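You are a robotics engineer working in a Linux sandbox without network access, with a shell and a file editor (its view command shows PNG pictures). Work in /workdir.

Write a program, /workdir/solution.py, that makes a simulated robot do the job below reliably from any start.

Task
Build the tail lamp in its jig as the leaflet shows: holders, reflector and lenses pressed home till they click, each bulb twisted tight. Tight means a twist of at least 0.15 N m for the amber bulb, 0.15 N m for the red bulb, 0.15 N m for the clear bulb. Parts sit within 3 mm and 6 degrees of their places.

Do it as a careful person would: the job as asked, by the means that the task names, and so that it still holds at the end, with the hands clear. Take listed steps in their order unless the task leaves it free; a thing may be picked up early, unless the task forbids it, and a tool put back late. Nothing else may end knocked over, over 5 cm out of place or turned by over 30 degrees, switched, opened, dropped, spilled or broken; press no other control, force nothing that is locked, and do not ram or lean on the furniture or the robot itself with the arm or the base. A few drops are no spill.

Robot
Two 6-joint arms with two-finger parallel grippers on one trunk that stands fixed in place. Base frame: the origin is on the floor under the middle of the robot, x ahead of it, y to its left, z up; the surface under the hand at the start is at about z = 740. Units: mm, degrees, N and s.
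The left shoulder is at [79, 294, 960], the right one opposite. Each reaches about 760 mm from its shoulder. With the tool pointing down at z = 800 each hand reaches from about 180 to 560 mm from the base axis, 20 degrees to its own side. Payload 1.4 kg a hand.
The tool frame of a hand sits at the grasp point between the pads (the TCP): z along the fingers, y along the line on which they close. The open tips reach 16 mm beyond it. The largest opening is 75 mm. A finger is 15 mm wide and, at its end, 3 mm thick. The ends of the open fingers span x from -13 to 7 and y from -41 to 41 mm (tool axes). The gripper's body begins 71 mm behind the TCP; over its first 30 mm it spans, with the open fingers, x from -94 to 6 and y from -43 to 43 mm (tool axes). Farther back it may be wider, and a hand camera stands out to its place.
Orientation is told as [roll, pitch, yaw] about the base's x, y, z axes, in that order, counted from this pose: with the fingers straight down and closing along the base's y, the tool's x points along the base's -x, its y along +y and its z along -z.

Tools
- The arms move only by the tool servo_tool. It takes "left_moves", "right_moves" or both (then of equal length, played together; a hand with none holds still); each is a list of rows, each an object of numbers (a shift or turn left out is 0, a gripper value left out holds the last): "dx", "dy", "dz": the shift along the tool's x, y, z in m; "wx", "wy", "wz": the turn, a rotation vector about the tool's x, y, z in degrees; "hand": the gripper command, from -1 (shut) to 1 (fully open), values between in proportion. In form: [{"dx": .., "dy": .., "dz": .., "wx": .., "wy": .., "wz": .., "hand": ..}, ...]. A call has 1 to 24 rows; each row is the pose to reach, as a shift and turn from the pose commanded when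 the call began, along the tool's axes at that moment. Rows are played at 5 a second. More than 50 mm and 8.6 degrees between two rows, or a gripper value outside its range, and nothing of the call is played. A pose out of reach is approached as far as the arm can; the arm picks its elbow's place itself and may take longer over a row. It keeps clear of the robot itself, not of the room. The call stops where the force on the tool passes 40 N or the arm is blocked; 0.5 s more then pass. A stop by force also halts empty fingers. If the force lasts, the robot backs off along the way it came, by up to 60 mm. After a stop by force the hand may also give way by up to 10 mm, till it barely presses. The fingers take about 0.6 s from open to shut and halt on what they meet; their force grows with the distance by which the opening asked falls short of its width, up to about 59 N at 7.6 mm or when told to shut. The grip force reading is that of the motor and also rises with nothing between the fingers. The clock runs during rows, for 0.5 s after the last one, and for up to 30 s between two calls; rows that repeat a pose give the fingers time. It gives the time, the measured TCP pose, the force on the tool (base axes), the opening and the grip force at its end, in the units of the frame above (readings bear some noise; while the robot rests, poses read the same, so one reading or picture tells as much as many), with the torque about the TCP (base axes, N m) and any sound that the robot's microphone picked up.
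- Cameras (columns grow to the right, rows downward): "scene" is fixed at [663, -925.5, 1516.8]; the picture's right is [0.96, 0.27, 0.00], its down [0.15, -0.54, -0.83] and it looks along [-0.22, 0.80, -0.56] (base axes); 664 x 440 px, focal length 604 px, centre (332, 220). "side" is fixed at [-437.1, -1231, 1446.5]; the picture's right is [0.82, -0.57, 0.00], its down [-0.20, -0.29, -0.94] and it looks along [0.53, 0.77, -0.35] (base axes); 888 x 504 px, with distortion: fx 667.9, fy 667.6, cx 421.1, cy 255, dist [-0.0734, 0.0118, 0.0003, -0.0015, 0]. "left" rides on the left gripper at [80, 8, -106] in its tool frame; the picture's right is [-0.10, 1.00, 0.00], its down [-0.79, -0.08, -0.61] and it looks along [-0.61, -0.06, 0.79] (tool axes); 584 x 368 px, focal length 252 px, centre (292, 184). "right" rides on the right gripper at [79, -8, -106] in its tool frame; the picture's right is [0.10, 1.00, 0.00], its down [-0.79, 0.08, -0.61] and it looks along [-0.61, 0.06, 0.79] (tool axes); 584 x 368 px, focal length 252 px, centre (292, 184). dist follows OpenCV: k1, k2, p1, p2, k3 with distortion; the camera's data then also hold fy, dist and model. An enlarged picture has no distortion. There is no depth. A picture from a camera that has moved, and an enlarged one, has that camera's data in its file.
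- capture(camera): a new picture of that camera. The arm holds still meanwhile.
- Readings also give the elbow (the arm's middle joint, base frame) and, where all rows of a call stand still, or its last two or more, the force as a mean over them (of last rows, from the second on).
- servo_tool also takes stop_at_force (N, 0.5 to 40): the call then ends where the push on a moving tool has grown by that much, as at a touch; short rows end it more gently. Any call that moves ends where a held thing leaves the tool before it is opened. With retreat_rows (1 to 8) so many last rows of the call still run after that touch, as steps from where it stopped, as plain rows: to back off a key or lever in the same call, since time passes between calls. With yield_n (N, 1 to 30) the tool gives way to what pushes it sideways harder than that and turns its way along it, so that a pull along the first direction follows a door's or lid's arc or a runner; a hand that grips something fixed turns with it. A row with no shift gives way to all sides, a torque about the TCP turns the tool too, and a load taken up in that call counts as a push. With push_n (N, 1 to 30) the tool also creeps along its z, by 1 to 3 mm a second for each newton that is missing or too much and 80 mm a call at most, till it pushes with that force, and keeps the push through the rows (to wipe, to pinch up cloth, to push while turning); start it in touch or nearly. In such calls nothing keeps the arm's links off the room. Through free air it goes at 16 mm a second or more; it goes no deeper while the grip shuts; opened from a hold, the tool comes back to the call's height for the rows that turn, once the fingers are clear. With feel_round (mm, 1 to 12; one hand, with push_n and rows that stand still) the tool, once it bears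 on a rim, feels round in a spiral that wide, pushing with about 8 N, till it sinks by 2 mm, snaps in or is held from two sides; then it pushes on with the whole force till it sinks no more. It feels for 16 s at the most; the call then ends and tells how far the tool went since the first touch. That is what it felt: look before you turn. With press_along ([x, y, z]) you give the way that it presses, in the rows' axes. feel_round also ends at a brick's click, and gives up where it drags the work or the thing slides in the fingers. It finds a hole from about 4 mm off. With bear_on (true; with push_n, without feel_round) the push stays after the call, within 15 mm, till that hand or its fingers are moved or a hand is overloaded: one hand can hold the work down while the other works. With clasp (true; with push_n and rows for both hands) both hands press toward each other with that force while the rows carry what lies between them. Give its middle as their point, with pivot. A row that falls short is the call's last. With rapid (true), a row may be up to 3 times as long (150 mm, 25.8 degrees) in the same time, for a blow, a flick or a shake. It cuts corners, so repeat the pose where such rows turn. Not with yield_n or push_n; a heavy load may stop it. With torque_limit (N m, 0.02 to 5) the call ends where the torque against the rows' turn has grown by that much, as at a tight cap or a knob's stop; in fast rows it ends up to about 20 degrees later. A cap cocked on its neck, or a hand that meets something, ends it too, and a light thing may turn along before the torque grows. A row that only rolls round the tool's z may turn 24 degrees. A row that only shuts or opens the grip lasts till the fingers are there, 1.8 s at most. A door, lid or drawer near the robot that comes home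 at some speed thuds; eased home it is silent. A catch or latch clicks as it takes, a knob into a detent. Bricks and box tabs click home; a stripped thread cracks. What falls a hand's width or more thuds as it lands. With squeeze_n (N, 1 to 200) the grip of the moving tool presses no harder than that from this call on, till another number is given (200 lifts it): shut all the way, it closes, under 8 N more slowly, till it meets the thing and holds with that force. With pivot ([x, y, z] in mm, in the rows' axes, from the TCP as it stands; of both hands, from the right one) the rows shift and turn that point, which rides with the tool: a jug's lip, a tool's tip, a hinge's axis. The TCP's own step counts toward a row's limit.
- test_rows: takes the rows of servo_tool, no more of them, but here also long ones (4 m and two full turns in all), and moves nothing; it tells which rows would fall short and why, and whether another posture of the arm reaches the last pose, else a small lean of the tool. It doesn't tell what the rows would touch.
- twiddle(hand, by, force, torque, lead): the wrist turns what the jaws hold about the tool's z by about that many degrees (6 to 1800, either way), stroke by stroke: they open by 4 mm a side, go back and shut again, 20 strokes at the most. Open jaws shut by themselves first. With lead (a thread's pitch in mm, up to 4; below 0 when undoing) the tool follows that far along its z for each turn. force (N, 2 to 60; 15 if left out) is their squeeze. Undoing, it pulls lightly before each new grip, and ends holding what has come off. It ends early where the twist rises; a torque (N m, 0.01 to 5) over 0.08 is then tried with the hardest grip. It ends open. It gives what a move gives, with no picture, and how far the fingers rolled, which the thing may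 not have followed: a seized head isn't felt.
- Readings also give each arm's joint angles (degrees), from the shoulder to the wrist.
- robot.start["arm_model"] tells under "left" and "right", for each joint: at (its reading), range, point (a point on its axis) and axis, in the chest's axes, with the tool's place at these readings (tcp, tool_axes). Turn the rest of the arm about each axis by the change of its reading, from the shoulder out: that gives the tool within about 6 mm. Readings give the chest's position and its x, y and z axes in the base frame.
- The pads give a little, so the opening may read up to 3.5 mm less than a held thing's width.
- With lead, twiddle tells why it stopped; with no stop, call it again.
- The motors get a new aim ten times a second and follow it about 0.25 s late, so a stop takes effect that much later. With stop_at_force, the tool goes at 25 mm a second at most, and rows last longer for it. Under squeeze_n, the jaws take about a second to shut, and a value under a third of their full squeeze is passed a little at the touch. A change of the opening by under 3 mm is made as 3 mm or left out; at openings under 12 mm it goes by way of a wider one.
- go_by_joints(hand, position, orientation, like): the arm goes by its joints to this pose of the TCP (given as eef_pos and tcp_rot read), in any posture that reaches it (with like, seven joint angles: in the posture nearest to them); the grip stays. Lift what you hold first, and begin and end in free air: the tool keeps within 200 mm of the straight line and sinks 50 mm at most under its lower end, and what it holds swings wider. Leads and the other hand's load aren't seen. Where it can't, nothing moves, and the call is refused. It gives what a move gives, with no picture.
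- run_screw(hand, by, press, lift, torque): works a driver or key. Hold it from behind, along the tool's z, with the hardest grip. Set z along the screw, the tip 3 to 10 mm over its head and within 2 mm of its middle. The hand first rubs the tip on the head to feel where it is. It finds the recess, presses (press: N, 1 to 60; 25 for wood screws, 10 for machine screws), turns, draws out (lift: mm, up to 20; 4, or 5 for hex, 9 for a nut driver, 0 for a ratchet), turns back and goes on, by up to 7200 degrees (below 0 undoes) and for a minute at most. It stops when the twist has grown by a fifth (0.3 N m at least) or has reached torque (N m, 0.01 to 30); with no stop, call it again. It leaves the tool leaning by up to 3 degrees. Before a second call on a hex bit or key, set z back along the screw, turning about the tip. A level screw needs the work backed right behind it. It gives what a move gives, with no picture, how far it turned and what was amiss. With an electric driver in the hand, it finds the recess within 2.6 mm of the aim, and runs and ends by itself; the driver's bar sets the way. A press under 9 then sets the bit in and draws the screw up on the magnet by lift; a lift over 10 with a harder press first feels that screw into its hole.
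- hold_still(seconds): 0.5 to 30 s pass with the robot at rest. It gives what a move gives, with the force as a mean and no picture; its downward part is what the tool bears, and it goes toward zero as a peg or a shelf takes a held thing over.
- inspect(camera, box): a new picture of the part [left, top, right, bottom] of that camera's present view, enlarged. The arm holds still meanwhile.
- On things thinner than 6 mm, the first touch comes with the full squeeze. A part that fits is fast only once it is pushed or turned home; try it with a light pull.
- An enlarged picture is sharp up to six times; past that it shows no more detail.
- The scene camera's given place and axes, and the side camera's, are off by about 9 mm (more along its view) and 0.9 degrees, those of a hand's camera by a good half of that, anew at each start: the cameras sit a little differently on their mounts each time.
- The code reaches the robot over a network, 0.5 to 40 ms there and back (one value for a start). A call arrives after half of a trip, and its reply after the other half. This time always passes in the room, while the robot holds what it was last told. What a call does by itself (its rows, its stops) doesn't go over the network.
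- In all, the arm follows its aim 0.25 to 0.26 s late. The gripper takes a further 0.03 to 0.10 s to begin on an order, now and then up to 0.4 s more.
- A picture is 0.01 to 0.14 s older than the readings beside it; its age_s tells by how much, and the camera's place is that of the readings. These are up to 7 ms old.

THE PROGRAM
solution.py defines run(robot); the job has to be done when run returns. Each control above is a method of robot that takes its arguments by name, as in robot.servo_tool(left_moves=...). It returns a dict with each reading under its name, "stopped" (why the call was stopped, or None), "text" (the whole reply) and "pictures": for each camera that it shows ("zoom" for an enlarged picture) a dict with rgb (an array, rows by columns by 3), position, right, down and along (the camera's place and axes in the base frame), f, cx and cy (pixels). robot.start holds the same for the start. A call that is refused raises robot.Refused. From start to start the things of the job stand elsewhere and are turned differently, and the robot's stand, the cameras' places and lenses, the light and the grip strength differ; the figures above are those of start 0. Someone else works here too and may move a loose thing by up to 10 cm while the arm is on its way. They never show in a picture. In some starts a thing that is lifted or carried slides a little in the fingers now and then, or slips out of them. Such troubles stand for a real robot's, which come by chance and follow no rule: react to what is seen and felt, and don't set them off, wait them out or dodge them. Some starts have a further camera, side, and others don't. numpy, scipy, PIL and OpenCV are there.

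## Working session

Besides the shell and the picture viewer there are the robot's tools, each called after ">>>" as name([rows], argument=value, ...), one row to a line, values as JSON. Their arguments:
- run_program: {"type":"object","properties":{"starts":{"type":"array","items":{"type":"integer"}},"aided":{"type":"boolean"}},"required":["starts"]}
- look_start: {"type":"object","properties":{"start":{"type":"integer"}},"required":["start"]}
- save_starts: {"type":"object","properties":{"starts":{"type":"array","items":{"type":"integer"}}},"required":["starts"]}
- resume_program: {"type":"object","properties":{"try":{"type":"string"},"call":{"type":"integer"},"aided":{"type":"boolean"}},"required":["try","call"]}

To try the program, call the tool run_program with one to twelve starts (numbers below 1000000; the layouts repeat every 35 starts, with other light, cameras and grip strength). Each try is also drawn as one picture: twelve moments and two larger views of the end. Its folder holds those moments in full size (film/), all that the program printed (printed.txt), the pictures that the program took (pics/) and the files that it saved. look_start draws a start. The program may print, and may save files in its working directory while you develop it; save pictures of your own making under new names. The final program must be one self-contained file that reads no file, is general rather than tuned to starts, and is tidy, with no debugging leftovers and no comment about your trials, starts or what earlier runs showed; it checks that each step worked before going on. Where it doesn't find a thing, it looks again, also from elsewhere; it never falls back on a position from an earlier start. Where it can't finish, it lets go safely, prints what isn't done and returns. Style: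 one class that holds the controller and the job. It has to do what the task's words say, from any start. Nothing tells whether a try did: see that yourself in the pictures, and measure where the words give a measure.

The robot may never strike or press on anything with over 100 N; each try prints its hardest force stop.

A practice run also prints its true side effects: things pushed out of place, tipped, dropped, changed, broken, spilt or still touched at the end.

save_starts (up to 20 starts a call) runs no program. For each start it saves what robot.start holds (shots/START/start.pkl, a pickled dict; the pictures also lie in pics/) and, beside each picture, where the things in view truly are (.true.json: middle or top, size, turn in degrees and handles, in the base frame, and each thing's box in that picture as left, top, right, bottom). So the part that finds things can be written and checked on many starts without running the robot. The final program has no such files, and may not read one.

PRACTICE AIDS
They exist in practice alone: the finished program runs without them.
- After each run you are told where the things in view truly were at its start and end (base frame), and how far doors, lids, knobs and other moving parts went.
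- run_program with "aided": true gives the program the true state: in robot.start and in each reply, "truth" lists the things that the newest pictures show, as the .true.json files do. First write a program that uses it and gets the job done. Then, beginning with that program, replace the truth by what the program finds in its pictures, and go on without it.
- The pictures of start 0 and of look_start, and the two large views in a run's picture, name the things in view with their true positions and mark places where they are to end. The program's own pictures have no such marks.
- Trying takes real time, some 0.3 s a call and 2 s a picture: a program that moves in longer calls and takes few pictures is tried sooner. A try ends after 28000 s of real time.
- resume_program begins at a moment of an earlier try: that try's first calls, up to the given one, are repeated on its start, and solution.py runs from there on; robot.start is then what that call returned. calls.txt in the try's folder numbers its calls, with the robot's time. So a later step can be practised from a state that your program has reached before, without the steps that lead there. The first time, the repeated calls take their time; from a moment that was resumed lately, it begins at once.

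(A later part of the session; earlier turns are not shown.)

```bash
cd /workdir && ls && wc -l src/*.py && cat src/10_geometry.py
```

```text
dev
log.txt
pics
runs
shots
solution.py
src
src_bak1
src_bak2
start0
  474 src/10_geometry.py
  134 src/15_things.py
  192 src/20_arms.py
  238 src/30_sight.py
  105 src/40_room.py
  113 src/45_plan.py
  130 src/50_survey.py
  187 src/60_handling.py
  185 src/70_seating.py
  101 src/80_job.py
 1859 total
"""Builds the tail lamp in its jig: housing, holders, bulbs, reflector, lenses.

Each arm first calibrates itself by looking at the jig.  Parts are found by colour and outline
with the hand cameras, carried with grasps that a small planner picks (by way of the bench where
one grasp will not do), and every step is checked by sound, feel and sight.
Units are mm, degrees and N.  Poses are 4 x 4 matrices in the robot's base frame.
"""
from itertools import chain, islice, tee
from types import SimpleNamespace as Record

import cv2
import numpy as np
from scipy.spatial import ConvexHull
from scipy.spatial.transform import Rotation

inv, norm = np.linalg.inv, np.linalg.norm


# ---------------------------------------------------------------- rigid motions

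def pose(place=(0, 0, 0), axes=np.eye(3)):
    place, axes = np.asarray(place, float), np.asarray(axes, float)
    T = np.zeros(np.broadcast_shapes(place.shape[:-1], axes.shape[:-2]) + (4, 4))
    T[..., :3, :3], T[..., :3, 3], T[..., 3, 3] = axes, place, 1
    return T


def shift(x=0, y=0, z=0):
    return pose((x, y, z))


def about(axis, degrees):
    """Rotation matrices about x, y or z (0, 1, 2)."""
    angle = np.radians(degrees)
    R = np.zeros(np.shape(angle) + (3, 3))
    i, j = (axis + 1) % 3, (axis + 2) % 3
    R[..., axis, axis] = 1
    R[..., i, i] = R[..., j, j] = np.cos(angle)
    R[..., j, i], R[..., i, j] = np.sin(angle), -np.sin(angle)
    return R


def turn(axis, degrees):
    return pose(axes=about(axis, degrees))


def step(d):
    """The pose for a shift d[:3] and a rotation vector d[3:]."""
    d = np.asarray(d, float)
    axes = Rotation.from_rotvec(d[..., 3:].reshape(-1, 3), degrees=True).as_matrix()
    return pose(d[..., :3], axes.reshape(d.shape[:-1] + (3, 3)))


def between(A, B):
    """The step that leads from pose A to pose B, in A's axes."""
    D = inv(A) @ B
    spin = Rotation.from_matrix(D[..., :3, :3].reshape(-1, 3, 3)).as_rotvec(degrees=True)
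    return np.concatenate([D[..., :3, 3], spin.reshape(D.shape[:-2] + (3,))], -1)


def subdivide(start, poses, stride, angle):
    """The poses with as many more between them as keep each step within a stride and an angle."""
    out = []
    for A, B in zip([start, *poses], poses):
        d = between(A, B)
        n = max(1, int(np.ceil(max(norm(d[:3]) / stride, norm(d[3:]) / angle))))
        out += [A @ step(d * k / n) for k in range(1, n + 1)]
    return out


def carried(T, point=(0, 0, 0)):
    """The matrix that turns a small step of a frame's child T into the same step of the frame."""
    R, (x, y, z) = T[:3, :3], T[:3, 3] - point
    lever = np.radians([[0, -z, y], [z, 0, -x], [-y, x, 0]])
    return np.block([[R, lever @ R], [np.zeros((3, 3)), R]])


def apply(T, points):
    return np.asarray(points, float) @ np.swapaxes(T[..., :3, :3], -1, -2) + (
        T[:3, 3] if T.ndim == 2 else T[..., None, :3, 3])


def unit(v):
    return np.asarray(v, float) / np.maximum(norm(v, axis=-1, keepdims=True), 1e-9)


def angle_between(a, b):
    return np.degrees(np.arccos(np.clip((unit(a) * unit(b)).sum(-1), -1, 1)))


def ramp(value, zero, one):
    return np.clip((value - zero) / (one - zero), 0, 1)


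# ---------------------------------------------------------------- shapes
# A shape is a set of convex solids with sample points along their edges.  A row of `edges` holds
# the point, the tangent, the normals of both faces, the outward direction, the colour step that
# is expected toward the inside (zero: any) and 0, 1 or 2 for outline only, crease or paint.

ANY, BRIGHT, DARK = (0, 0, 0), (.33, .33, .33), (-.33, -.33, -.33)
CUE = {"green": (-.7, 1, -.3), "blue": (-.7, -.2, .9), "yellow": (.45, .45, -.9),
       "amber": (.8, 0, -.8), "red": (.8, -.5, -.3), "clear": (-1, -.2, 1.3), "white": BRIGHT}


def ring(radius, z, x=0, y=0, n=40):
    a = np.arange(n) * 2 * np.pi / n
    return np.c_[x + radius * np.cos(a), y + radius * np.sin(a), np.full(n, z)]


def rect(half_x, half_y, z, x=0, y=0, radius=0):
    corners = []
    for k, (sx, sy) in enumerate(((1, 1), (-1, 1), (-1, -1), (1, -1))):
        for a in np.radians(90 * k + np.array([0, 30, 60, 90] if radius else [0])):
            corners.append((x + sx * (half_x - radius) + radius * np.cos(a),
                            y + sy * (half_y - radius) + radius * np.sin(a), z))
    return np.array(corners)


def edge_rows(a, b, gap, normals, outward, cue, kind):
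    n = max(1, round(norm(b - a) / gap))
    points = a + (b - a) * (np.arange(n)[:, None] + .5) / n
    return np.c_[points, np.tile(np.r_[unit(b - a), normals, outward, cue, kind], (n, 1))]


def solid(outlines, colour=None, cue=ANY, creases=False, gap=2.):
    corners = np.vstack(outlines)
    hull = ConvexHull(corners)
    normals, rows = hull.equations[:, :3], []
    for f, neighbours in enumerate(hull.neighbors):
        for k, g in enumerate(neighbours):
            flat = normals[f] @ normals[g]
            if g > f and flat < .9998:
                a, b = corners[np.delete(hull.simplices[f], k)]
                rows.append(edge_rows(a, b, gap, np.r_[normals[f], normals[g]],
                                      unit(normals[f] + normals[g]), cue, creases and flat < .85))
    body = Record(corners=corners, planes=np.unique(hull.equations.round(4), axis=0), colour=colour)
    return Record(edges=np.vstack(rows), solids=[body], patches=[body])


def paint(outline, colour=None, cue=ANY, gap=2., up=(0, 0, 1)):
    rows = [edge_rows(a, b, gap, np.r_[up, up], np.cross(unit(b - a), (0, 0, 1)), cue, 2)
            for a, b in zip(outline, np.roll(outline, -1, 0))]
    patches = [Record(corners=outline, colour=colour)] if colour else []
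    return Record(edges=np.vstack(rows), solids=[], patches=patches)


def join(*shapes):
    return Record(edges=np.vstack([s.edges for s in shapes]),
                  solids=[b for s in shapes for b in s.solids],
                  patches=[b for s in shapes for b in s.patches])


def moved(shape, T):
    """A shape's edges and solids in the axes in which it lies at T."""
    E, R = shape.edges.copy(), T[:3, :3]
    E[:, :3], E[:, 3:15] = apply(T, E[:, :3]), (E[:, 3:15].reshape(-1, 4, 3) @ R.T).reshape(-1, 12)
    solids = [Record(corners=apply(T, b.corners), planes=b.planes @ inv(T), colour=b.colour) for b in shape.solids]
    return Record(edges=E, solids=solids, patches=solids)


def hidden(eye, points, solids, margin=.3):
    """Which points have one of the solids between them and the eye."""
    out = np.zeros(len(points), bool)
    for body in solids:
        a = body.planes[:, :3] @ eye + body.planes[:, 3] + margin
        b = points @ body.planes[:, :3].T + body.planes[:, 3] + margin
        t = a / np.where(np.abs(a - b) < 1e-9, 1e-9, a - b)
        enter = np.where((a > 0) & (b <= 0), t, 0).max(1)
        leave = np.where((a <= 0) & (b > 0), t, 1).min(1)
        out |= ~((a > 0) & (b > 0)).any(1) & (enter < leave)
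    return out


# Jig and housing share their axes: x runs from the amber end to the reflector, z is up.
BENCH_Z, JIG_TOP, BOARD_TOP = 740., 8., 10.
BENCH_X, BENCH_Y = (-520., 560.), (-256., 425.)
SOCKET_X = (-86., -24., 38.)
HOLDER_COLOURS, LAMP_COLOURS = ("green", "blue", "yellow"), ("amber", "red", "clear")
DECK, REFLECTOR_X, BORE, THREAD = 17.3, 94., 12., 2.8
FLANGE, HOLDER_TOP, GLOBE_Z, GLOBE_R, LENS_TOP, REFLECTOR_TOP = 12., 30., 34., 12.63, 57., 13.8


def jig_shape():
    parts = [solid([rect(144.3, 54.7, z) for z in (0, -7.6)], "brown", DARK, gap=5)]
    profile = ((0, 0), (6.6, 0), (10.7, 1.5))
    for a in (-1, 1):
        parts.append(solid([rect(4.05 - c, 20.1, z, a * (122.85 + c)) for z, c in profile], "pale", BRIGHT, True))
        for b in (-1, 1):
            parts.append(solid([rect(12.05, 4.05 - c, z, a * 100.05, b * (33.75 + c)) for z, c in profile],
                               "pale", BRIGHT, True))
            parts.append(solid([ring(3.9, z, a * 136.05, b * 46.05, 12) for z in (0, 1.3)], "pale", BRIGHT))
    for x, colour in zip(SOCKET_X, ("amber", "red", "white")):
        parts.append(paint(rect(18.2, 4.7, 0, x - .1, -46.5), colour, CUE[colour]))
    return join(*parts)


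def housing_shape():
    parts = [solid([rect(117.8, 28.8, z) for z in (0, DECK - .3)], "black", DARK, gap=3)]
    for x, colour in zip(SOCKET_X, HOLDER_COLOURS):
        parts.append(paint(ring(19.9, DECK, x), colour, CUE[colour]))
        parts.append(paint(ring(16.75, DECK, x), "black", -np.array(CUE[colour])))
        wall = np.vstack([rect(1.7, 21.2, DECK, 22.7), rect(.95, 21.2, 23, 21.95)])
        parts += [solid([wall @ about(2, 90 * k).T + (x, 0, 0)], gap=4) for k in range(4)]
    for s in (-1, 1):
        parts.append(solid([rect(.8, 26.6, z, REFLECTOR_X + s * 17.7) for z in (DECK, 21.1)], gap=4))
        parts.append(solid([rect(16.9, .8, z, REFLECTOR_X, s * 25.8) for z in (DECK, 21.1)], gap=4))
    return join(*parts)


def holder_shape(colour):
    cue = CUE[colour]
    return join(solid([ring(11.1, 0), ring(12.82, 1.55), ring(12.82, FLANGE)], colour, cue, gap=1),
                solid([ring(16, FLANGE), ring(16, FLANGE + 2.5)], colour, cue, gap=1),
                solid([ring(12.82, FLANGE + 2.5), ring(12.82, HOLDER_TOP)], colour, cue, True, 1),
                paint(ring(9, HOLDER_TOP - 1), gap=1), paint(ring(7.8, HOLDER_TOP - 1), "bore", DARK, 1))


def bulb_shape(colour):
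    glass = ((7, 18.4), (10.2, 26), (12.05, 30), (GLOBE_R, GLOBE_Z), (12.1, 38), (10.3, 42), (7.4, 45), (1, 46.95))
    return join(solid([ring(5.9, 0), ring(7.5, 1.6), ring(7.5, 18.4)], "metal", gap=1),
                solid([ring(r, z, n=32) for r, z in glass], colour, CUE[colour], gap=1))


def lens_shape(colour):
    outlines = [rect(half, half, z, radius=4.7) for half, z in ((28, 0), (28, 55), (26.1, LENS_TOP))]
    return join(solid(outlines, colour + " glass", CUE[colour], gap=1.5),
                paint(rect(27.5, 27.5, 55.8, radius=4.7), None, CUE[colour], 3))


def reflector_shape():
    top = [rect(15 - c, 22.8 - c, z) for z, c in ((7.6, 0), (REFLECTOR_TOP - 1.5, 0), (REFLECTOR_TOP, 1.5))]
    return join(solid([rect(15, 22.8, z) for z in (0, 7.6)], "black", DARK, gap=1), solid(top, "red", CUE["red"], gap=1))


def board_shape():
    sockets = [solid([ring(13, z, 30, y, 24) for z in (BOARD_TOP, 22)], "pale", BRIGHT) for y in (-60, 0, 60)]
    return join(solid([rect(65, 95, z) for z in (0, BOARD_TOP)], "wood", (.6, 0, -.8), gap=5), *sockets)


def leaflet_shape():
    """The leaning card; its origin is the middle of its lower edge."""
    return solid([rect(210, 1, 0), rect(210, 1, 265, 0, 186)], "white", (0, 0, .7), gap=8)


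def finger_shape(width):
    """The fingers as the hand's own camera sees them, in the tool's axes."""
    sections = ((16, -4.2, 6.1, 2.95), (1.1, -17.9, 5.7, 5.85), (-11, -27, 5.8, 8), (-45, -55, 5.4, 22.5))
    parts = []
    for s in (-1, 1):
        for pair in zip(sections, sections[1:]):
            parts.append(solid([[(back, s * width / 2, z), (front, s * width / 2, z),
                                 (front, s * (width / 2 + thick), z),
                                 (max(back, front - 12), s * (width / 2 + thick), z)]
                                for z, back, front, thick in pair], cue=DARK, gap=1))
    shape = join(*parts)
    E = shape.edges
    lengthwise, outer = np.abs(E[:, 5]) > .2, np.abs(E[:, 1]) > width / 2 + 1
    shape.edges = E[(lengthwise & outer) | (E[:, 2] > 15)]
    shape.edges[:, :3] = apply(inv(step((-.3, 0, 1.4, 0, .7, 0))), shape.edges[:, :3])
    shape.solids = []
    return shape


# ---------------------------------------------------------------- the arms

SIDE = {"left": 1, "right": -1}
DOWN = np.diag([-1., 1, -1])
UPPER_ARM, FOREARM, WRIST_DROP, WRIST_TO_TCP = 264., np.array([245., 0, 60]), 74., np.array([44., 0, 166.3])
JOINT_LOW = np.array([-100., -60, 24, -88, 2, -118])
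JOINT_HIGH = np.array([100., 118, 160, 88, 178, 118])
STIFFNESS, FLEX = np.array([6.5, 6.5, 6.5, .35, .33, .3]), .14
JOINT_SPREAD, MOUNT_SPREAD = (.6, .6, 1.2, 3, 2.5, 3), (3.5, 3.5, 7, .5, .5, .5)
JOINT_PLAY = (.15, .15, .2, .7, .7, .7)
FULL_OPEN, JAW_GAP, PAD = 75., 5.5, np.array([-1.5, 0, 8])
HOVER, REGRASP, HOPELESS = 60., 5., 80.
SQUEEZE, FIRM, BEARING = 30., 50., 18.
TIGHT, WRIST_FRICTION = .15, .06
CELL, MAP_CORNER, MAP_CELLS = 2., np.array([0., -800.]), (520, 800)


def under(chart, points):
    """The values of a chart of the bench under some points."""
    cell = np.clip((points[..., :2] - MAP_CORNER) / CELL, 0, np.array(MAP_CELLS) - 1).astype(int)
    return chart[cell[..., 0], cell[..., 1]]


def arm_links(hand, shoulder, q):
    """The tool's pose, the elbow, the forearm's end and the wrist's axes at joint angles q."""
    s = SIDE[hand]
    swing = about(2, -s * q[..., 0])
    upper = swing @ about(1, q[..., 1])
    fore = upper @ about(1, q[..., 2] - 90)
    wrist = fore @ about(1, q[..., 3] - 90)
    axes = wrist @ about(0, s * (q[..., 4] - 90)) @ about(2, s * q[..., 5]) @ DOWN
    elbow = shoulder + 20 * swing[..., 0] + UPPER_ARM * upper[..., 2]
    end = elbow + fore @ FOREARM
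    return pose(end - WRIST_DROP * wrist[..., 2] + axes @ WRIST_TO_TCP, axes), elbow, end, wrist


def arm_joints(hand, shoulder, T):
    """The joint angles for tool poses T; an elbow angle of about 14 tells that it is too far."""
    s, axes = SIDE[hand], T[..., :3, :3]
    centre = T[..., :3, 3] - axes @ WRIST_TO_TCP - shoulder
    swing = np.degrees(np.arctan2(centre[..., 1], centre[..., 0]))
    M = about(2, -swing) @ axes @ DOWN
    pitch = np.arctan2(M[..., 0, 2], M[..., 2, 2])
    out = norm(centre[..., :2], axis=-1) - 20 + WRIST_DROP * np.sin(pitch)
    up = centre[..., 2] + WRIST_DROP * np.cos(pitch)
    span, fore = np.hypot(out, up), norm(FOREARM)
    lean = np.arccos(np.clip((UPPER_ARM ** 2 + span ** 2 - fore ** 2) / (2 * UPPER_ARM * span), -1, 1))
    bend = np.arccos(np.clip((span ** 2 - UPPER_ARM ** 2 - fore ** 2) / (2 * UPPER_ARM * fore), -1, 1))
    q2 = np.degrees(np.arctan2(out, up) - lean)
    q3 = np.degrees(bend + np.arctan2(FOREARM[2], FOREARM[0]))
    return np.stack([-s * swing, q2, q3, np.degrees(pitch) - q2 - q3 + 180,
                     90 - s * np.degrees(np.arcsin(np.clip(M[..., 1, 2], -1, 1))),
                     s * np.degrees(np.arctan2(M[..., 1, 0], M[..., 1, 1]))], -1)


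def friction(q):
    """By how many degrees each joint trails its command; the wrist's trails more as it bears more of the hand."""
    return np.array([.03, .26, .05, .34 + .42 * abs(np.sin(np.radians(q[1:4].sum()))), .44, .45])


def camera_mount(hand):
    s = SIDE[hand]
    axes = Rotation.from_matrix([[-.0975 * s, -.787, -.6092], [.9952, -.077 * s, -.0597 * s], [0, -.6121, .7908]])
    return pose((79.45, 7.8 * s, -107.2), axes.as_matrix())


def hand_points(width):
    """Points on the outside of the fingers, the gripper and its camera, in the tool's axes."""
    points = []
    for z, back, thick in ((16, -4.5, 3), (11, -9.5, 4), (6, -14, 5), (0, -20, 6), (-11, -33, 8), (-23, -52, 14),
                           (-35, -70, 20), (-47, -86, 25), (-60, -94, 26)):
        for x in np.linspace(back, 6.2, int((6 - back) / (8 if z > 0 else 20)) + 2):
            points += [(x, s * (width / 2 + y), z) for s in (-1, 1) for y in (0, thick)]
    points += [(x, y, -72) for x in (-94, -60, -28, 6) for y in np.linspace(-56, 56, 8)]
    points += [(x, y, -100) for x in (-94, 6) for y in (-45, -15, 15, 45)]
    points += [(x, 0, -110) for x in (25, 40, 55)]
    cube = np.array([(x, y, z) for x in (-15, 15) for y in (-22, 0, 22) for z in (-15, 15)])
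    return np.vstack([points, cube @ about(1, -37).T + (88, 0, -118)])


HAND_CORNERS = np.vstack([hand_points(0)[-12:], rect(50, 58, -66, -44), rect(50, 45, -100, -44)])


# ---------------------------------------------------------------- pictures

def project(view, points):
    """Pixels of points that are given in the camera's axes."""
    return points[..., :2] / np.maximum(points[..., 2:], 1) * view.f + view.centre


def pixels(view, T, points):
    return project(view, apply(inv(view.T) @ T, points))


def on_plane(view, pixel, z):
    ray = view.T[:3, :3] @ np.r_[(np.asarray(pixel) - view.centre) / view.f, 1]
    return view.T[:3, 3] + ray * (z - view.T[2, 3]) / min(ray[2], -1e-3)


def fill(image, outline, value=1):
    hull = cv2.convexHull((np.clip(outline, -4000, 4000) * 8).astype(np.int32))
    cv2.fillConvexPoly(image, hull, value, cv2.LINE_8, 3)


def visible_edges(view, shape, T, mask):
    """The shape's edge samples that show when it lies at T in the camera's axes."""
    E, eye = shape.edges, inv(T)[:3, 3]
    sight = unit(eye - E[:, :3])
    facing1, facing2 = (sight * E[:, 6:9]).sum(1), (sight * E[:, 9:12]).sum(1)
    outline = (facing1 > 0) != (facing2 > 0)
    keep = outline | ((np.minimum(facing1, facing2) > .12) & (E[:, 18] > 0))
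    E, outline = E[keep], outline[keep]
    X = apply(T, E[:, :3])
    u = project(view, X)
    keep = (X[:, 2] > 30) & (u > 3).all(1) & (u < view.size - 4).all(1)
    column, row = u[keep].round().astype(int).T
    keep[keep] = ~mask[row, column]
    keep[keep] = ~hidden(eye, E[keep, :3] + 1.3 * E[keep, 6:9] * (E[keep, 18:] > 1), shape.solids)
    E, X, u, outline = E[keep], X[keep], u[keep], outline[keep]
    if len({body.colour for body in shape.solids}) == 1:
        outline &= ~hidden(eye, 2 * E[:, :3] - eye, shape.solids)
    tangent = project(view, X + E[:, 3:6] @ T[:3, :3].T * .1) - u
    outward = project(view, X + E[:, 12:15] @ T[:3, :3].T * .1) - u
    normal = unit(tangent[:, ::-1] * (1, -1))
    normal *= np.where((normal * outward).sum(1) < 0, -1, 1)[:, None]
    return E[:, :3], u, normal, E[:, 15:18] * (outline | (E[:, 18] > 1))[:, None]


def edge_response(view, u, normal, cue, reach):
    """How strong a fitting edge the picture has at each pixel along the normals, out to one beyond reach."""
    line = u[:, None] + np.arange(-reach - 2, reach + 2.01)[None, :, None] * normal[:, None]
    across = (normal[:, ::-1] * (1, -1))[:, None]
    profile = sum(cv2.remap(view.smooth, (line + k * across).astype(np.float32), None, cv2.INTER_LINEAR,
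                            borderMode=cv2.BORDER_REPLICATE) for k in (-1.2, 0, 1.2)) / 3
    slope = (profile[:, :-2] - profile[:, 2:]) / 2
    r = np.where(cue.any(1)[:, None], (slope * cue[:, None]).sum(2), np.sqrt((slope ** 2).mean(2)))
    return r, np.maximum(r[:, 1:-1], 0) * (r[:, 1:-1] >= r[:, :-2]) * (r[:, 1:-1] > r[:, 2:])


def nearest_edges(view, u, normal, cue, reach):
    """How far along each normal the picture has a fitting edge, and how strong it is."""
    r, peaks = edge_response(view, u, normal, cue, reach)
    merit = np.sqrt(peaks) * np.exp(-.5 * np.linspace(-1, 1, 2 * reach + 1) ** 2)
    k, j = merit.argmax(1) + 1, np.arange(len(u))
    a, b, c = r[j, k - 1], r[j, k], r[j, k + 1]
    offset = k - 1 - reach + np.clip(.5 * (a - c) / np.minimum(a - 2 * b + c, -1e-6), -.5, .5)
    return offset, b * (merit.max(1) > 0)


def edge_motion(view, T, X, normal):
    """By how many pixels edge samples move along their normals for small steps of their shape."""
    Y = apply(T, X)
    g = np.c_[normal, -(normal * Y[:, :2]).sum(1) / Y[:, 2]] / Y[:, 2:] * view.f @ T[:3, :3]
    return np.c_[g, np.radians(np.cross(X, g))]


def sharpness(view):
    """Within how many pixels an edge is still the same edge."""
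    return 2 + view.f / 700


def likely_poses(view, shape, T, cov, mask, count):
    """The poses, within the covariance round T, at which most of a shape's edges meet edges of the picture."""
    local, root, width = inv(view.T) @ T, np.linalg.cholesky(cov), sharpness(view)
    samples = visible_edges(view, shape, local, mask)
    X, u, normal, cue = (a[::len(a) // 250 + 1] for a in samples)
    if len(X) < 15:
        return []
    J = edge_motion(view, local, X, normal) @ root
    _, sizes, modes = np.linalg.svd(J / np.sqrt(len(X)), full_matrices=False)
    ticks = [np.arange(-n, n + 1) * 3.2 / max(n, 1) for n in np.minimum(4 * sizes[:3] / width, 16).astype(int)]
    Z = np.stack(np.meshgrid(*ticks), -1).reshape(-1, 3) @ modes[:3]
    Z = Z[norm(Z, axis=1) < 3.6]
    offsets = np.clip(Z @ J.T, -150, 150).round().astype(int)
    reach = np.abs(offsets).max() + 4
    trust = ramp(edge_response(view, u, normal, cue, reach)[1], .7, 5)
    near = np.maximum.reduce([np.roll(trust, k, 1) * np.exp(-(k / width) ** 2) for k in range(-4, 5)])
    merit = 2 * near[np.arange(len(X)), offsets + reach].mean(1) - (Z ** 2).sum(1) / 60
    poses = []
    while len(poses) < count and np.isfinite(merit.max()):
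        k = merit.argmax()
        poses.append(T @ step(root @ Z[k]))
        merit[((offsets - offsets[k]) ** 2).mean(1) < (1.5 * width) ** 2] = -np.inf
    return poses


def fit_edges(view, shape, T, cov, reach, mask, start=None):
    """Moves a shape, expected at T with covariance cov, onto the picture's edges.

    Gives its pose, the picture's information about it and the share of its edges that were found."""
    expected = inv(view.T) @ T
    T, stiffness = expected if start is None else inv(view.T) @ start, inv(cov)
    finest = sharpness(view)
    for reach in np.geomspace(max(reach, finest), finest, 5 if reach > 2.5 * finest else 3).round().astype(int):
        X, u, normal, cue = visible_edges(view, shape, T, mask)
        if len(X) < 15:
            return None
        offset, strength = nearest_edges(view, u, normal, cue, reach)
        target, trust = u + offset[:, None] * normal, ramp(strength, .7, 3.5)
        # Neighbouring samples share their errors, so many of them count as no more than sixty.
        share = min(1., 60 / len(X)) / (.3 + view.f / 2500) ** 2
        for scale in reach / np.array([1.5, 2, 2.5, 2.5]):
            miss = ((target - project(view, apply(T, X))) * normal).sum(1)
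            J = edge_motion(view, T, X, normal)
            weight = share * trust / (1 + (miss / scale) ** 2) ** 2
            information = J.T @ (J * weight[:, None])
            T = T @ step(np.linalg.solve(information + stiffness,
                                         J.T @ (weight * miss) + stiffness @ between(T, expected)))
    found, off = (np.abs(miss) < finest * .55) & (trust > .15), between(expected, T)
    return Record(T=view.T @ T, information=information, found=found.mean(), count=len(X), points=X, hits=found,
                  merit=2 * found.mean() - off @ stiffness @ off / 60)
```

```bash
cd /workdir && cat src/15_things.py src/20_arms.py
```

```text
# ---------------------------------------------------------------- colours and things

# Ranges of log(red / green), log(blue / green) and log(brightness), all against the bench top.
COLOURS = {
    "brown": ((.12, .55), (-.4, .15), (-2.2, -.45)),
    "black": ((-.2, .1), (-.05, .5), (-4, -.7)),
    "wood": ((.1, .4), (-.6, -.12), (-1, .4)),
    "white": ((-.15, .05), (.07, .4), (-.6, 1)),
    "pale": ((-.15, .1), (-.15, .3), (-.5, 1)),
    "green": ((-2, -.25), (-1.2, .1), (-2.5, .5)),
    "blue": ((-2, -.15), (.35, 2), (-2.5, .5)),
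    "yellow": ((0, .3), (-4, -.62), (-2, .6)),
    "amber": ((.33, .8), (-4, -.62), (-2, .6)),
    "red": ((.58, 3), (-.25, .6), (-2.5, .5)),
    "clear": ((-.2, .04), (.06, .3), (-.65, 1)),
    "metal": ((-.2, .1), (.03, .3), (-1, 1)),
    "amber glass": ((.09, .65), (-1.6, -.085), (-1.3, .6)),
    "red glass": ((.1, 1.6), (-.09, .2), (-1.6, .5)),
    "clear glass": ((-.2, .02), (.03, .3), (-.7, 1)),
}


# How the parts go in, in the leaflet's order: the heights over its seat at which a part clears its neighbours,
# clears the rim and catches, its play to the sides, the gap that the jaws have room to open by, the most that
# it is pressed with, and by how many degrees it may lie askew between the open jaws.
FITS = {"housing": Record(hover=40, entry=11, catch=0, play=3.6, gap=JAW_GAP, press=0, skew=0),
        "holder": Record(hover=40, entry=12, catch=6, play=3.2, gap=2.6, press=27, skew=24),
        "bulb": Record(hover=40, entry=12, catch=0, play=2.4, gap=JAW_GAP, press=0, skew=26),
        "reflector": Record(hover=34, entry=4, catch=1, play=2, gap=3, press=33, skew=24),
        "lens": Record(hover=72, entry=6, catch=1, play=2, gap=3, press=33, skew=14)}


def alike(one, other):
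    """Whether two colours can be taken for each other."""
    return all(a[0] < b[1] - .05 and b[0] < a[1] - .05 for a, b in zip(COLOURS[one], COLOURS[other]))


def make_thing(kind, colour, shape, symmetry, tilts=(0,), falls=()):
    """symmetry tells in how many turns about its z it looks the same; 0 stands for round.

    It rests at one of the tilts, or after a fall at one of the falls."""
    corners = np.vstack([body.corners for body in shape.solids])
    middle = (corners.min(0) + corners.max(0)) / 2
    rests = []
    for tilt in tilts + falls:
        T = turn(1, tilt) @ shift(*-middle)
        rests.append(shift(z=-apply(T, corners)[:, 2].min()) @ T)
    return Record(kind=kind, colour=colour, shape=shape, symmetry=symmetry, rests=rests[:len(tilts)], all_rests=rests,
                  corners=corners, middle=middle, radius=norm(corners - middle, axis=1).max(),
                  T=None, home=False, aside=False, tries=0)


def make_grasps(thing, hold, width, leans, floor=-np.inf, cost=0., seats=True):
    """The ways to grip a thing.  Each has the tool's poses in the thing's axes for all turns that don't show.

    The hold's origin comes between the pads, which close along its y.  Coming from above, the fingers
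    stay higher on the thing than floor.  A grasp is worse for seating where the hand's camera sees a
    bulb's base hidden behind its globe."""
    turns = turn(2, np.linspace(0, 360, thing.symmetry or 24, endpoint=False))
    grasps = []
    for lean in leans:
        G = hold @ turn(1, lean) @ pose(axes=DOWN) @ shift(*-PAD)
        if abs(lean) < 75:
            G = shift(z=max(floor - apply(G, hand_points(width)[:36])[:, 2].min(), 0)) @ G
        grasps.append(Record(poses=turns @ G, point=hold[:3, 3], width=width, lean=lean,
                             cost=cost + (thing.kind in ("reflector", "lens")) * (lean / 30) ** 2 * seats,
                             seating=4 * (thing.kind == "bulb" and 12 < lean < 60) if seats else 999))
    return grasps


def list_things():
    things = {"jig": make_thing("jig", "brown", jig_shape(), 1),
              "leaflet": make_thing("leaflet", "white", leaflet_shape(), 1),
              "board": make_thing("board", "wood", board_shape(), 1),
              "housing": make_thing("housing", "black", housing_shape(), 1)}
    for colour in LAMP_COLOURS:
        things[colour + " lens"] = make_thing("lens", colour + " glass", lens_shape(colour), 4)
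    for colour in HOLDER_COLOURS:
        things[colour + " holder"] = make_thing("holder", colour, holder_shape(colour), 0, (0, 101.6, 88), (180,))
    things["reflector"] = make_thing("reflector", "red", reflector_shape(), 2)
    for colour in LAMP_COLOURS:
        things[colour + " bulb"] = make_thing("bulb", colour, bulb_shape(colour), 0, (81,))
    # The holds that can't seat a part serve to bring it nearer: by a socket's walls, by the ends, by the upper edge.
    holds = {"housing": [(shift(x, 0, 10) @ turn(2, spin), 57.6, range(-36, 37, 12), 2.5, abs(x) / 30)
                         for x in (0, -30, 30) for spin in (0, 180)]
                        + [(shift(x, 0, 20) @ turn(2, spin), 47.5, (-54, -48, -36), DECK - .5, 6, False)
                           for x in SOCKET_X[1:] for spin in (90, -90)],
             "holder": [(shift(z=25), 25.6, range(-120, 121, 6), 19)]
                       + [(shift(z=15) @ turn(0, s), HOLDER_TOP, [0], -np.inf, 5, False) for s in (90, -90)],
             "bulb": [(shift(z=GLOBE_Z), 2 * GLOBE_R, range(-96, 97, 6))]
                     + [(shift(z=23.5) @ turn(0, s), 47, [0], -np.inf, 5, False) for s in (90, -90)],
             "reflector": [(shift(z=10), 45.6, range(-48, 49, 12), 5.3),
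                           (shift(z=10) @ turn(2, 90), 30, range(-48, 49, 12), 5.3, .3)],
             "lens": [(shift(z=38), 56, range(-48, 49, 12)), (shift(-12, 0, 46), 56, (-60, -54, -48), 0, 3, False)]}
    for name, thing in things.items():
        thing.name = name
        thing.grasps = [grasp for hold in holds.get(thing.kind, ()) for grasp in make_grasps(thing, *hold)]
    return things


def askew(thing, point, degrees):
    """A thing's pose when it is turned on the spot about one of its points."""
    spot = shift(*apply(thing.T, point))
    return spot @ turn(2, degrees) @ inv(spot) @ thing.T


def middle_of(thing):
    return apply(thing.T, thing.middle)


def painted(view, thing, T):
    """For each of a thing's colours, the pixels that would show it."""
    labels, names, eye = np.zeros(view.size[::-1], np.uint8), [None], apply(inv(T), view.T[:3, 3])
    patches = [p for p in thing.shape.patches if p.colour and (hasattr(p, "planes") or eye[2] > p.corners[0, 2])]
    to_camera = inv(view.T) @ T
    for patch in sorted(patches, key=lambda p: round(p.corners.mean(0) @ T[2, :3], 2)):
        if patch.colour not in names:
            names.append(patch.colour)
        fill(labels, project(view, apply(to_camera, patch.corners)), names.index(patch.colour))
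    return {name: labels == k for k, name in enumerate(names) if name}


def covered(view, T, points):
    """The pixels behind the hull of those points that lie before the camera."""
    area, X = np.zeros(view.size[::-1], np.uint8), apply(inv(view.T) @ T, points)
    if (X[:, 2] > 20).any():
        fill(area, project(view, X[X[:, 2] > 20]))
    return area > 0


def grown(mask, by):
    return cv2.dilate(mask.astype(np.uint8), np.ones((2 * by + 1, 2 * by + 1), np.uint8)) > 0


class TailLampJob:
    """The controller of both arms and the job."""

    def __init__(self, robot):
        self.robot, self.reading = robot, robot.start
        self.chest = np.array(robot.start["chest position"], float)
        self.shoulder = {h: self.chest + np.r_[robot.start["arm_model"][h]["point"][0][:2], 0] for h in SIDE}
        self.joint_offset = {h: np.zeros(6) for h in SIDE}
        self.arm_offset = {h: np.zeros(3) for h in SIDE}
        self.mount = {h: camera_mount(h) for h in SIDE}
        self.wanted = {h: self.read_pose(h) for h in SIDE}
        self.commanded = dict(self.wanted)
        self.sense = {h: np.zeros(6) for h in SIDE}
        self.tint = {h: np.ones(3) for h in SIDE}
        self.held = {h: None for h in SIDE}
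        self.rounds = {h: 0 for h in SIDE}
        self.heard, self.taken, self.failed = [], [], []
        self.sightings, self.solved = [], np.zeros(30)
        self.things = list_things()
        self.jig, self.housing = self.things["jig"], self.things["housing"]

    # ------------------------------------------------------------ kinematics

    def links(self, hand, q):
        """arm_links for the true arm at the motors' angles q."""
        return arm_links(hand, self.shoulder[hand] + self.arm_offset[hand], q + self.joint_offset[hand])

    def joints_for(self, hand, T):
        """The motors' angles that put the tool truly at the poses T."""
        return arm_joints(hand, self.shoulder[hand] + self.arm_offset[hand], T) - self.joint_offset[hand]

    def bulk(self, hand, T, points):
        """Points of the hand and points round the wrist at the true tool poses T."""
        _, _, end, wrist = self.links(hand, self.joints_for(hand, T))
        centre = T[..., :3, 3] - T[..., :3, :3] @ WRIST_TO_TCP
        balls = np.stack([end, centre, centre - 50 * wrist[..., 0], centre + 55 * wrist[..., 0]], -2)
        balls = balls[..., None, :] + 42 * np.vstack([np.eye(3), -np.eye(3)])
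        return np.concatenate([apply(T, points), balls.reshape(T.shape[:-2] + (24, 3))], -2)

    def margin(self, hand, T):
        """About how many degrees the arm keeps from its joints' ends and its trunk at the true tool poses T."""
        q = self.joints_for(hand, T)
        inside = np.minimum(q - JOINT_LOW, JOINT_HIGH - q).min(-1)
        stretch = q[..., 2] + self.joint_offset[hand][2] - JOINT_LOW[2] + 4
        x, y, z = np.moveaxis(self.bulk(hand, T, HAND_CORNERS) - self.chest, -1, 0)
        trunk = np.minimum.reduce([np.maximum(x - 161, z + 99), np.maximum(x - 145, np.abs(y) - 15),
                                   np.maximum(np.hypot(x - 60, np.abs(y) - 300) - 73, z - 84)]).min(-1)
        return np.minimum.reduce([inside, stretch, trunk / 2.5 + 2])

    def read_pose(self, hand):
        axes = Rotation.from_euler("xyz", self.reading[hand + "_tcp_rot"], degrees=True).as_matrix()
        return pose(self.reading[hand + "_eef_pos"], axes @ DOWN)

    def true_pose(self, hand, T):
        return self.links(hand, arm_joints(hand, self.shoulder[hand], T))[0]

    def motor_pose(self, hand, T):
        return arm_links(hand, self.shoulder[hand], self.joints_for(hand, T))[0]

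    def tool(self, hand):
        """Where the tool truly is."""
        return self.true_pose(hand, self.read_pose(hand))

    def aim(self, hand):
        """Where the tool is truly meant to be."""
        return self.true_pose(hand, self.wanted[hand])

    def width(self, hand):
        return self.reading[hand + "_width"]

    def force(self, hand):
        return np.array(self.reading[hand + "_wrist_force"])

    def height(self, hand):
        """How high the tool is; the arm bends under a load, which the motors don't tell."""
        return self.tool(hand)[2, 3] + FLEX * self.force(hand)[2]

    # ------------------------------------------------------------ moving

    def call(self, name, **arguments):
        reply = getattr(self.robot, name)(**arguments)
        if "clock" in reply:
            self.reading = reply
            self.heard += [line for line in reply["text"].splitlines() if line.startswith("heard")]
        return reply

    def play(self, hand, path, opening=None, rest=0, stride=40., load=0, **options):
        """Moves through the true tool poses of a path.  Gives the reason if it was stopped.

        Each joint is commanded ahead by the angle that its friction holds it back, and by the angle
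        that it gives when the pads bear straight down with the load."""
        shoulder, wanted = self.shoulder[hand], self.wanted[hand]
        poses = subdivide(wanted, [self.motor_pose(hand, T) for T in path], stride, 7.2)
        ahead, q = [], arm_joints(hand, shoulder, wanted)
        for T in poses:
            q, before = arm_joints(hand, shoulder, T), q
            self.sense[hand] = np.clip(self.sense[hand] + (q - before) / .04, -1, 1)
            heights = (arm_links(hand, shoulder, q + np.eye(7, 6) / 100)[0] @ np.r_[PAD, 1])[:, 2]
            torques = load * np.degrees(heights[6] - heights[:6]) / 10
            ahead.append(arm_links(hand, shoulder, q + friction(q) * self.sense[hand] + torques / STIFFNESS)[0])
        ahead = subdivide(self.commanded[hand], ahead, 49, 8.5)
        ahead += (ahead or [self.commanded[hand]])[-1:] * rest
        self.wanted[hand], stopped = (poses or [wanted])[-1], None
        for first in range(0, len(ahead), 24):
            rows = self.rows(hand, ahead[first:first + 24], opening)
            reply = self.call("servo_tool", **{hand + "_moves": rows}, **options)
            self.commanded[hand] = ahead[first:first + 24][-1]
            stopped = reply["stopped"] or ("out of reach" if "out of reach" in reply["text"] else None)
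            if stopped:
                break
        if stopped:
            self.take_stock(hand, slack=True)
        return stopped

    def rows(self, hand, poses, opening=None):
        steps = between(self.commanded[hand], np.array(poses)) * (.001, .001, .001, 1, 1, 1)
        for before, spin in zip(steps[:, 3:], steps[1:, 3:]):
            if norm(spin - before) > 180:
                spin -= 360 * unit(spin)
        grip = {} if opening is None else {"hand": float(np.clip(2 * opening / FULL_OPEN - 1, -1, 1))}
        return [dict(zip(("dx", "dy", "dz", "wx", "wy", "wz"), d), **grip) for d in steps.tolist()]

    def in_reach(self, hand, path):
        """Asks the robot whether it can follow a path of true tool poses."""
        poses = self.motor_pose(hand, np.array(path)[::-(len(path) // 25 + 1)][::-1])
        return "fall short" not in self.call("test_rows", **{hand + "_moves": self.rows(hand, poses)})["text"]

    def take_stock(self, hand, slack=False):
        """Goes on from where the arm has come to rest, in free air or after a stop."""
        self.wanted[hand] = self.read_pose(hand)
        self.sense[hand] = self.sense[hand] * (not slack)
        q = arm_joints(hand, self.shoulder[hand], self.wanted[hand])
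        self.commanded[hand] = arm_links(hand, self.shoulder[hand], q + friction(q) * self.sense[hand])[0]

    def joint_path(self, hand, start, goal):
        a, b = self.joints_for(hand, start), self.joints_for(hand, goal)
        d = between(start, goal)
        n = int(max(np.abs(b - a).max() / 7, norm(d[3:]) / 7, norm(d[:3]) / 34)) + 1
        return self.links(hand, a + (b - a) * np.arange(1, n + 1)[:, None] / n)[0]

    # ------------------------------------------------------------ pictures

    def picture(self, hand, points=None, pad=1.15):
        """A picture from a hand's camera, enlarged to the given points if there are any."""
        self.take_stock(hand)
        shown = self.robot.start["pictures"][hand]
        size = np.array(shown["rgb"].shape[1::-1])
        box = None
        if points is not None:
            whole = Record(f=shown["f"], centre=np.array([shown["cx"], shown["cy"]]))
            u = np.clip(project(whole, apply(inv(self.tool(hand) @ self.mount[hand]), points)), 0, size)
            half = size / 2 * max((np.ptp(u, axis=0) / size).max() * pad, .2)
            if half[0] < .45 * size[0]:
                middle = np.clip((u.min(0) + u.max(0)) / 2, half, size - half)
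                box = [int(v) for v in np.r_[middle - half, middle + half].round()]
        if box:
            shot = self.call("inspect", camera=hand, box=box)["pictures"]["zoom"]
        else:
            shot = self.call("capture", camera=hand)["pictures"][hand]
        return self.make_view(hand, shot, self.width(hand))

    def make_view(self, hand, shot, width):
        axes = Rotation.from_matrix(np.array([shot["right"], shot["down"], shot["along"]]).T).as_matrix()
        rgb = np.asarray(shot["rgb"])
        view = Record(hand=hand, rgb=rgb, f=shot["f"], centre=np.array([shot["cx"], shot["cy"]]) - .5,
                      size=np.array(rgb.shape[1::-1]), width=width, colours={},
                      smooth=cv2.GaussianBlur(rgb.astype(np.float32), (0, 0), .6 + shot["f"] / 2000),
                      joints=arm_joints(hand, self.shoulder[hand], pose(shot["position"], axes) @ inv(camera_mount(hand))))
        self.place_view(view)
        return view

    def place_view(self, view):
        """Sets a view's camera pose and the mask of the hand itself from the present calibration."""
        view.T = self.links(view.hand, view.joints)[0] @ self.mount[view.hand]
        mask, to_camera = np.zeros(view.size[::-1], np.uint8), inv(self.mount[view.hand])
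        sections = ((16.5, -5, 3.2), (1, -19, 6.2), (-11, -30, 8.5), (-45, -70, 23.5), (-66, -90, 25))
        for s in (-1, 1):
            for pair in zip(sections, sections[1:]):
                corners = [(x, s * (view.width / 2 + y), z) for z, back, thick in pair
                           for x, y in ((back, 0), (6.5, 0), (6.5, thick))]
                fill(mask, project(view, apply(to_camera, corners)))
        fill(mask, project(view, apply(to_camera, np.vstack([rect(50, 63, z, -43) for z in (-62, -100)]))))
        grow = 2 * int(1.5 + view.f / 250) + 1
        view.mask = cv2.dilate(mask, np.ones((grow, grow), np.uint8)) > 0

    def viewpoint(self, hand, point, distance, yaw, pitch, roll=0, raised=16):
        """The tool pose that puts a point so many degrees above the middle of the picture."""
        axes = about(2, yaw) @ about(1, pitch) @ about(0, roll) @ DOWN
        sight = self.mount[hand] @ turn(0, raised) @ (0, 0, distance, 1)
        return pose(point - axes @ sight[:3], axes)
```

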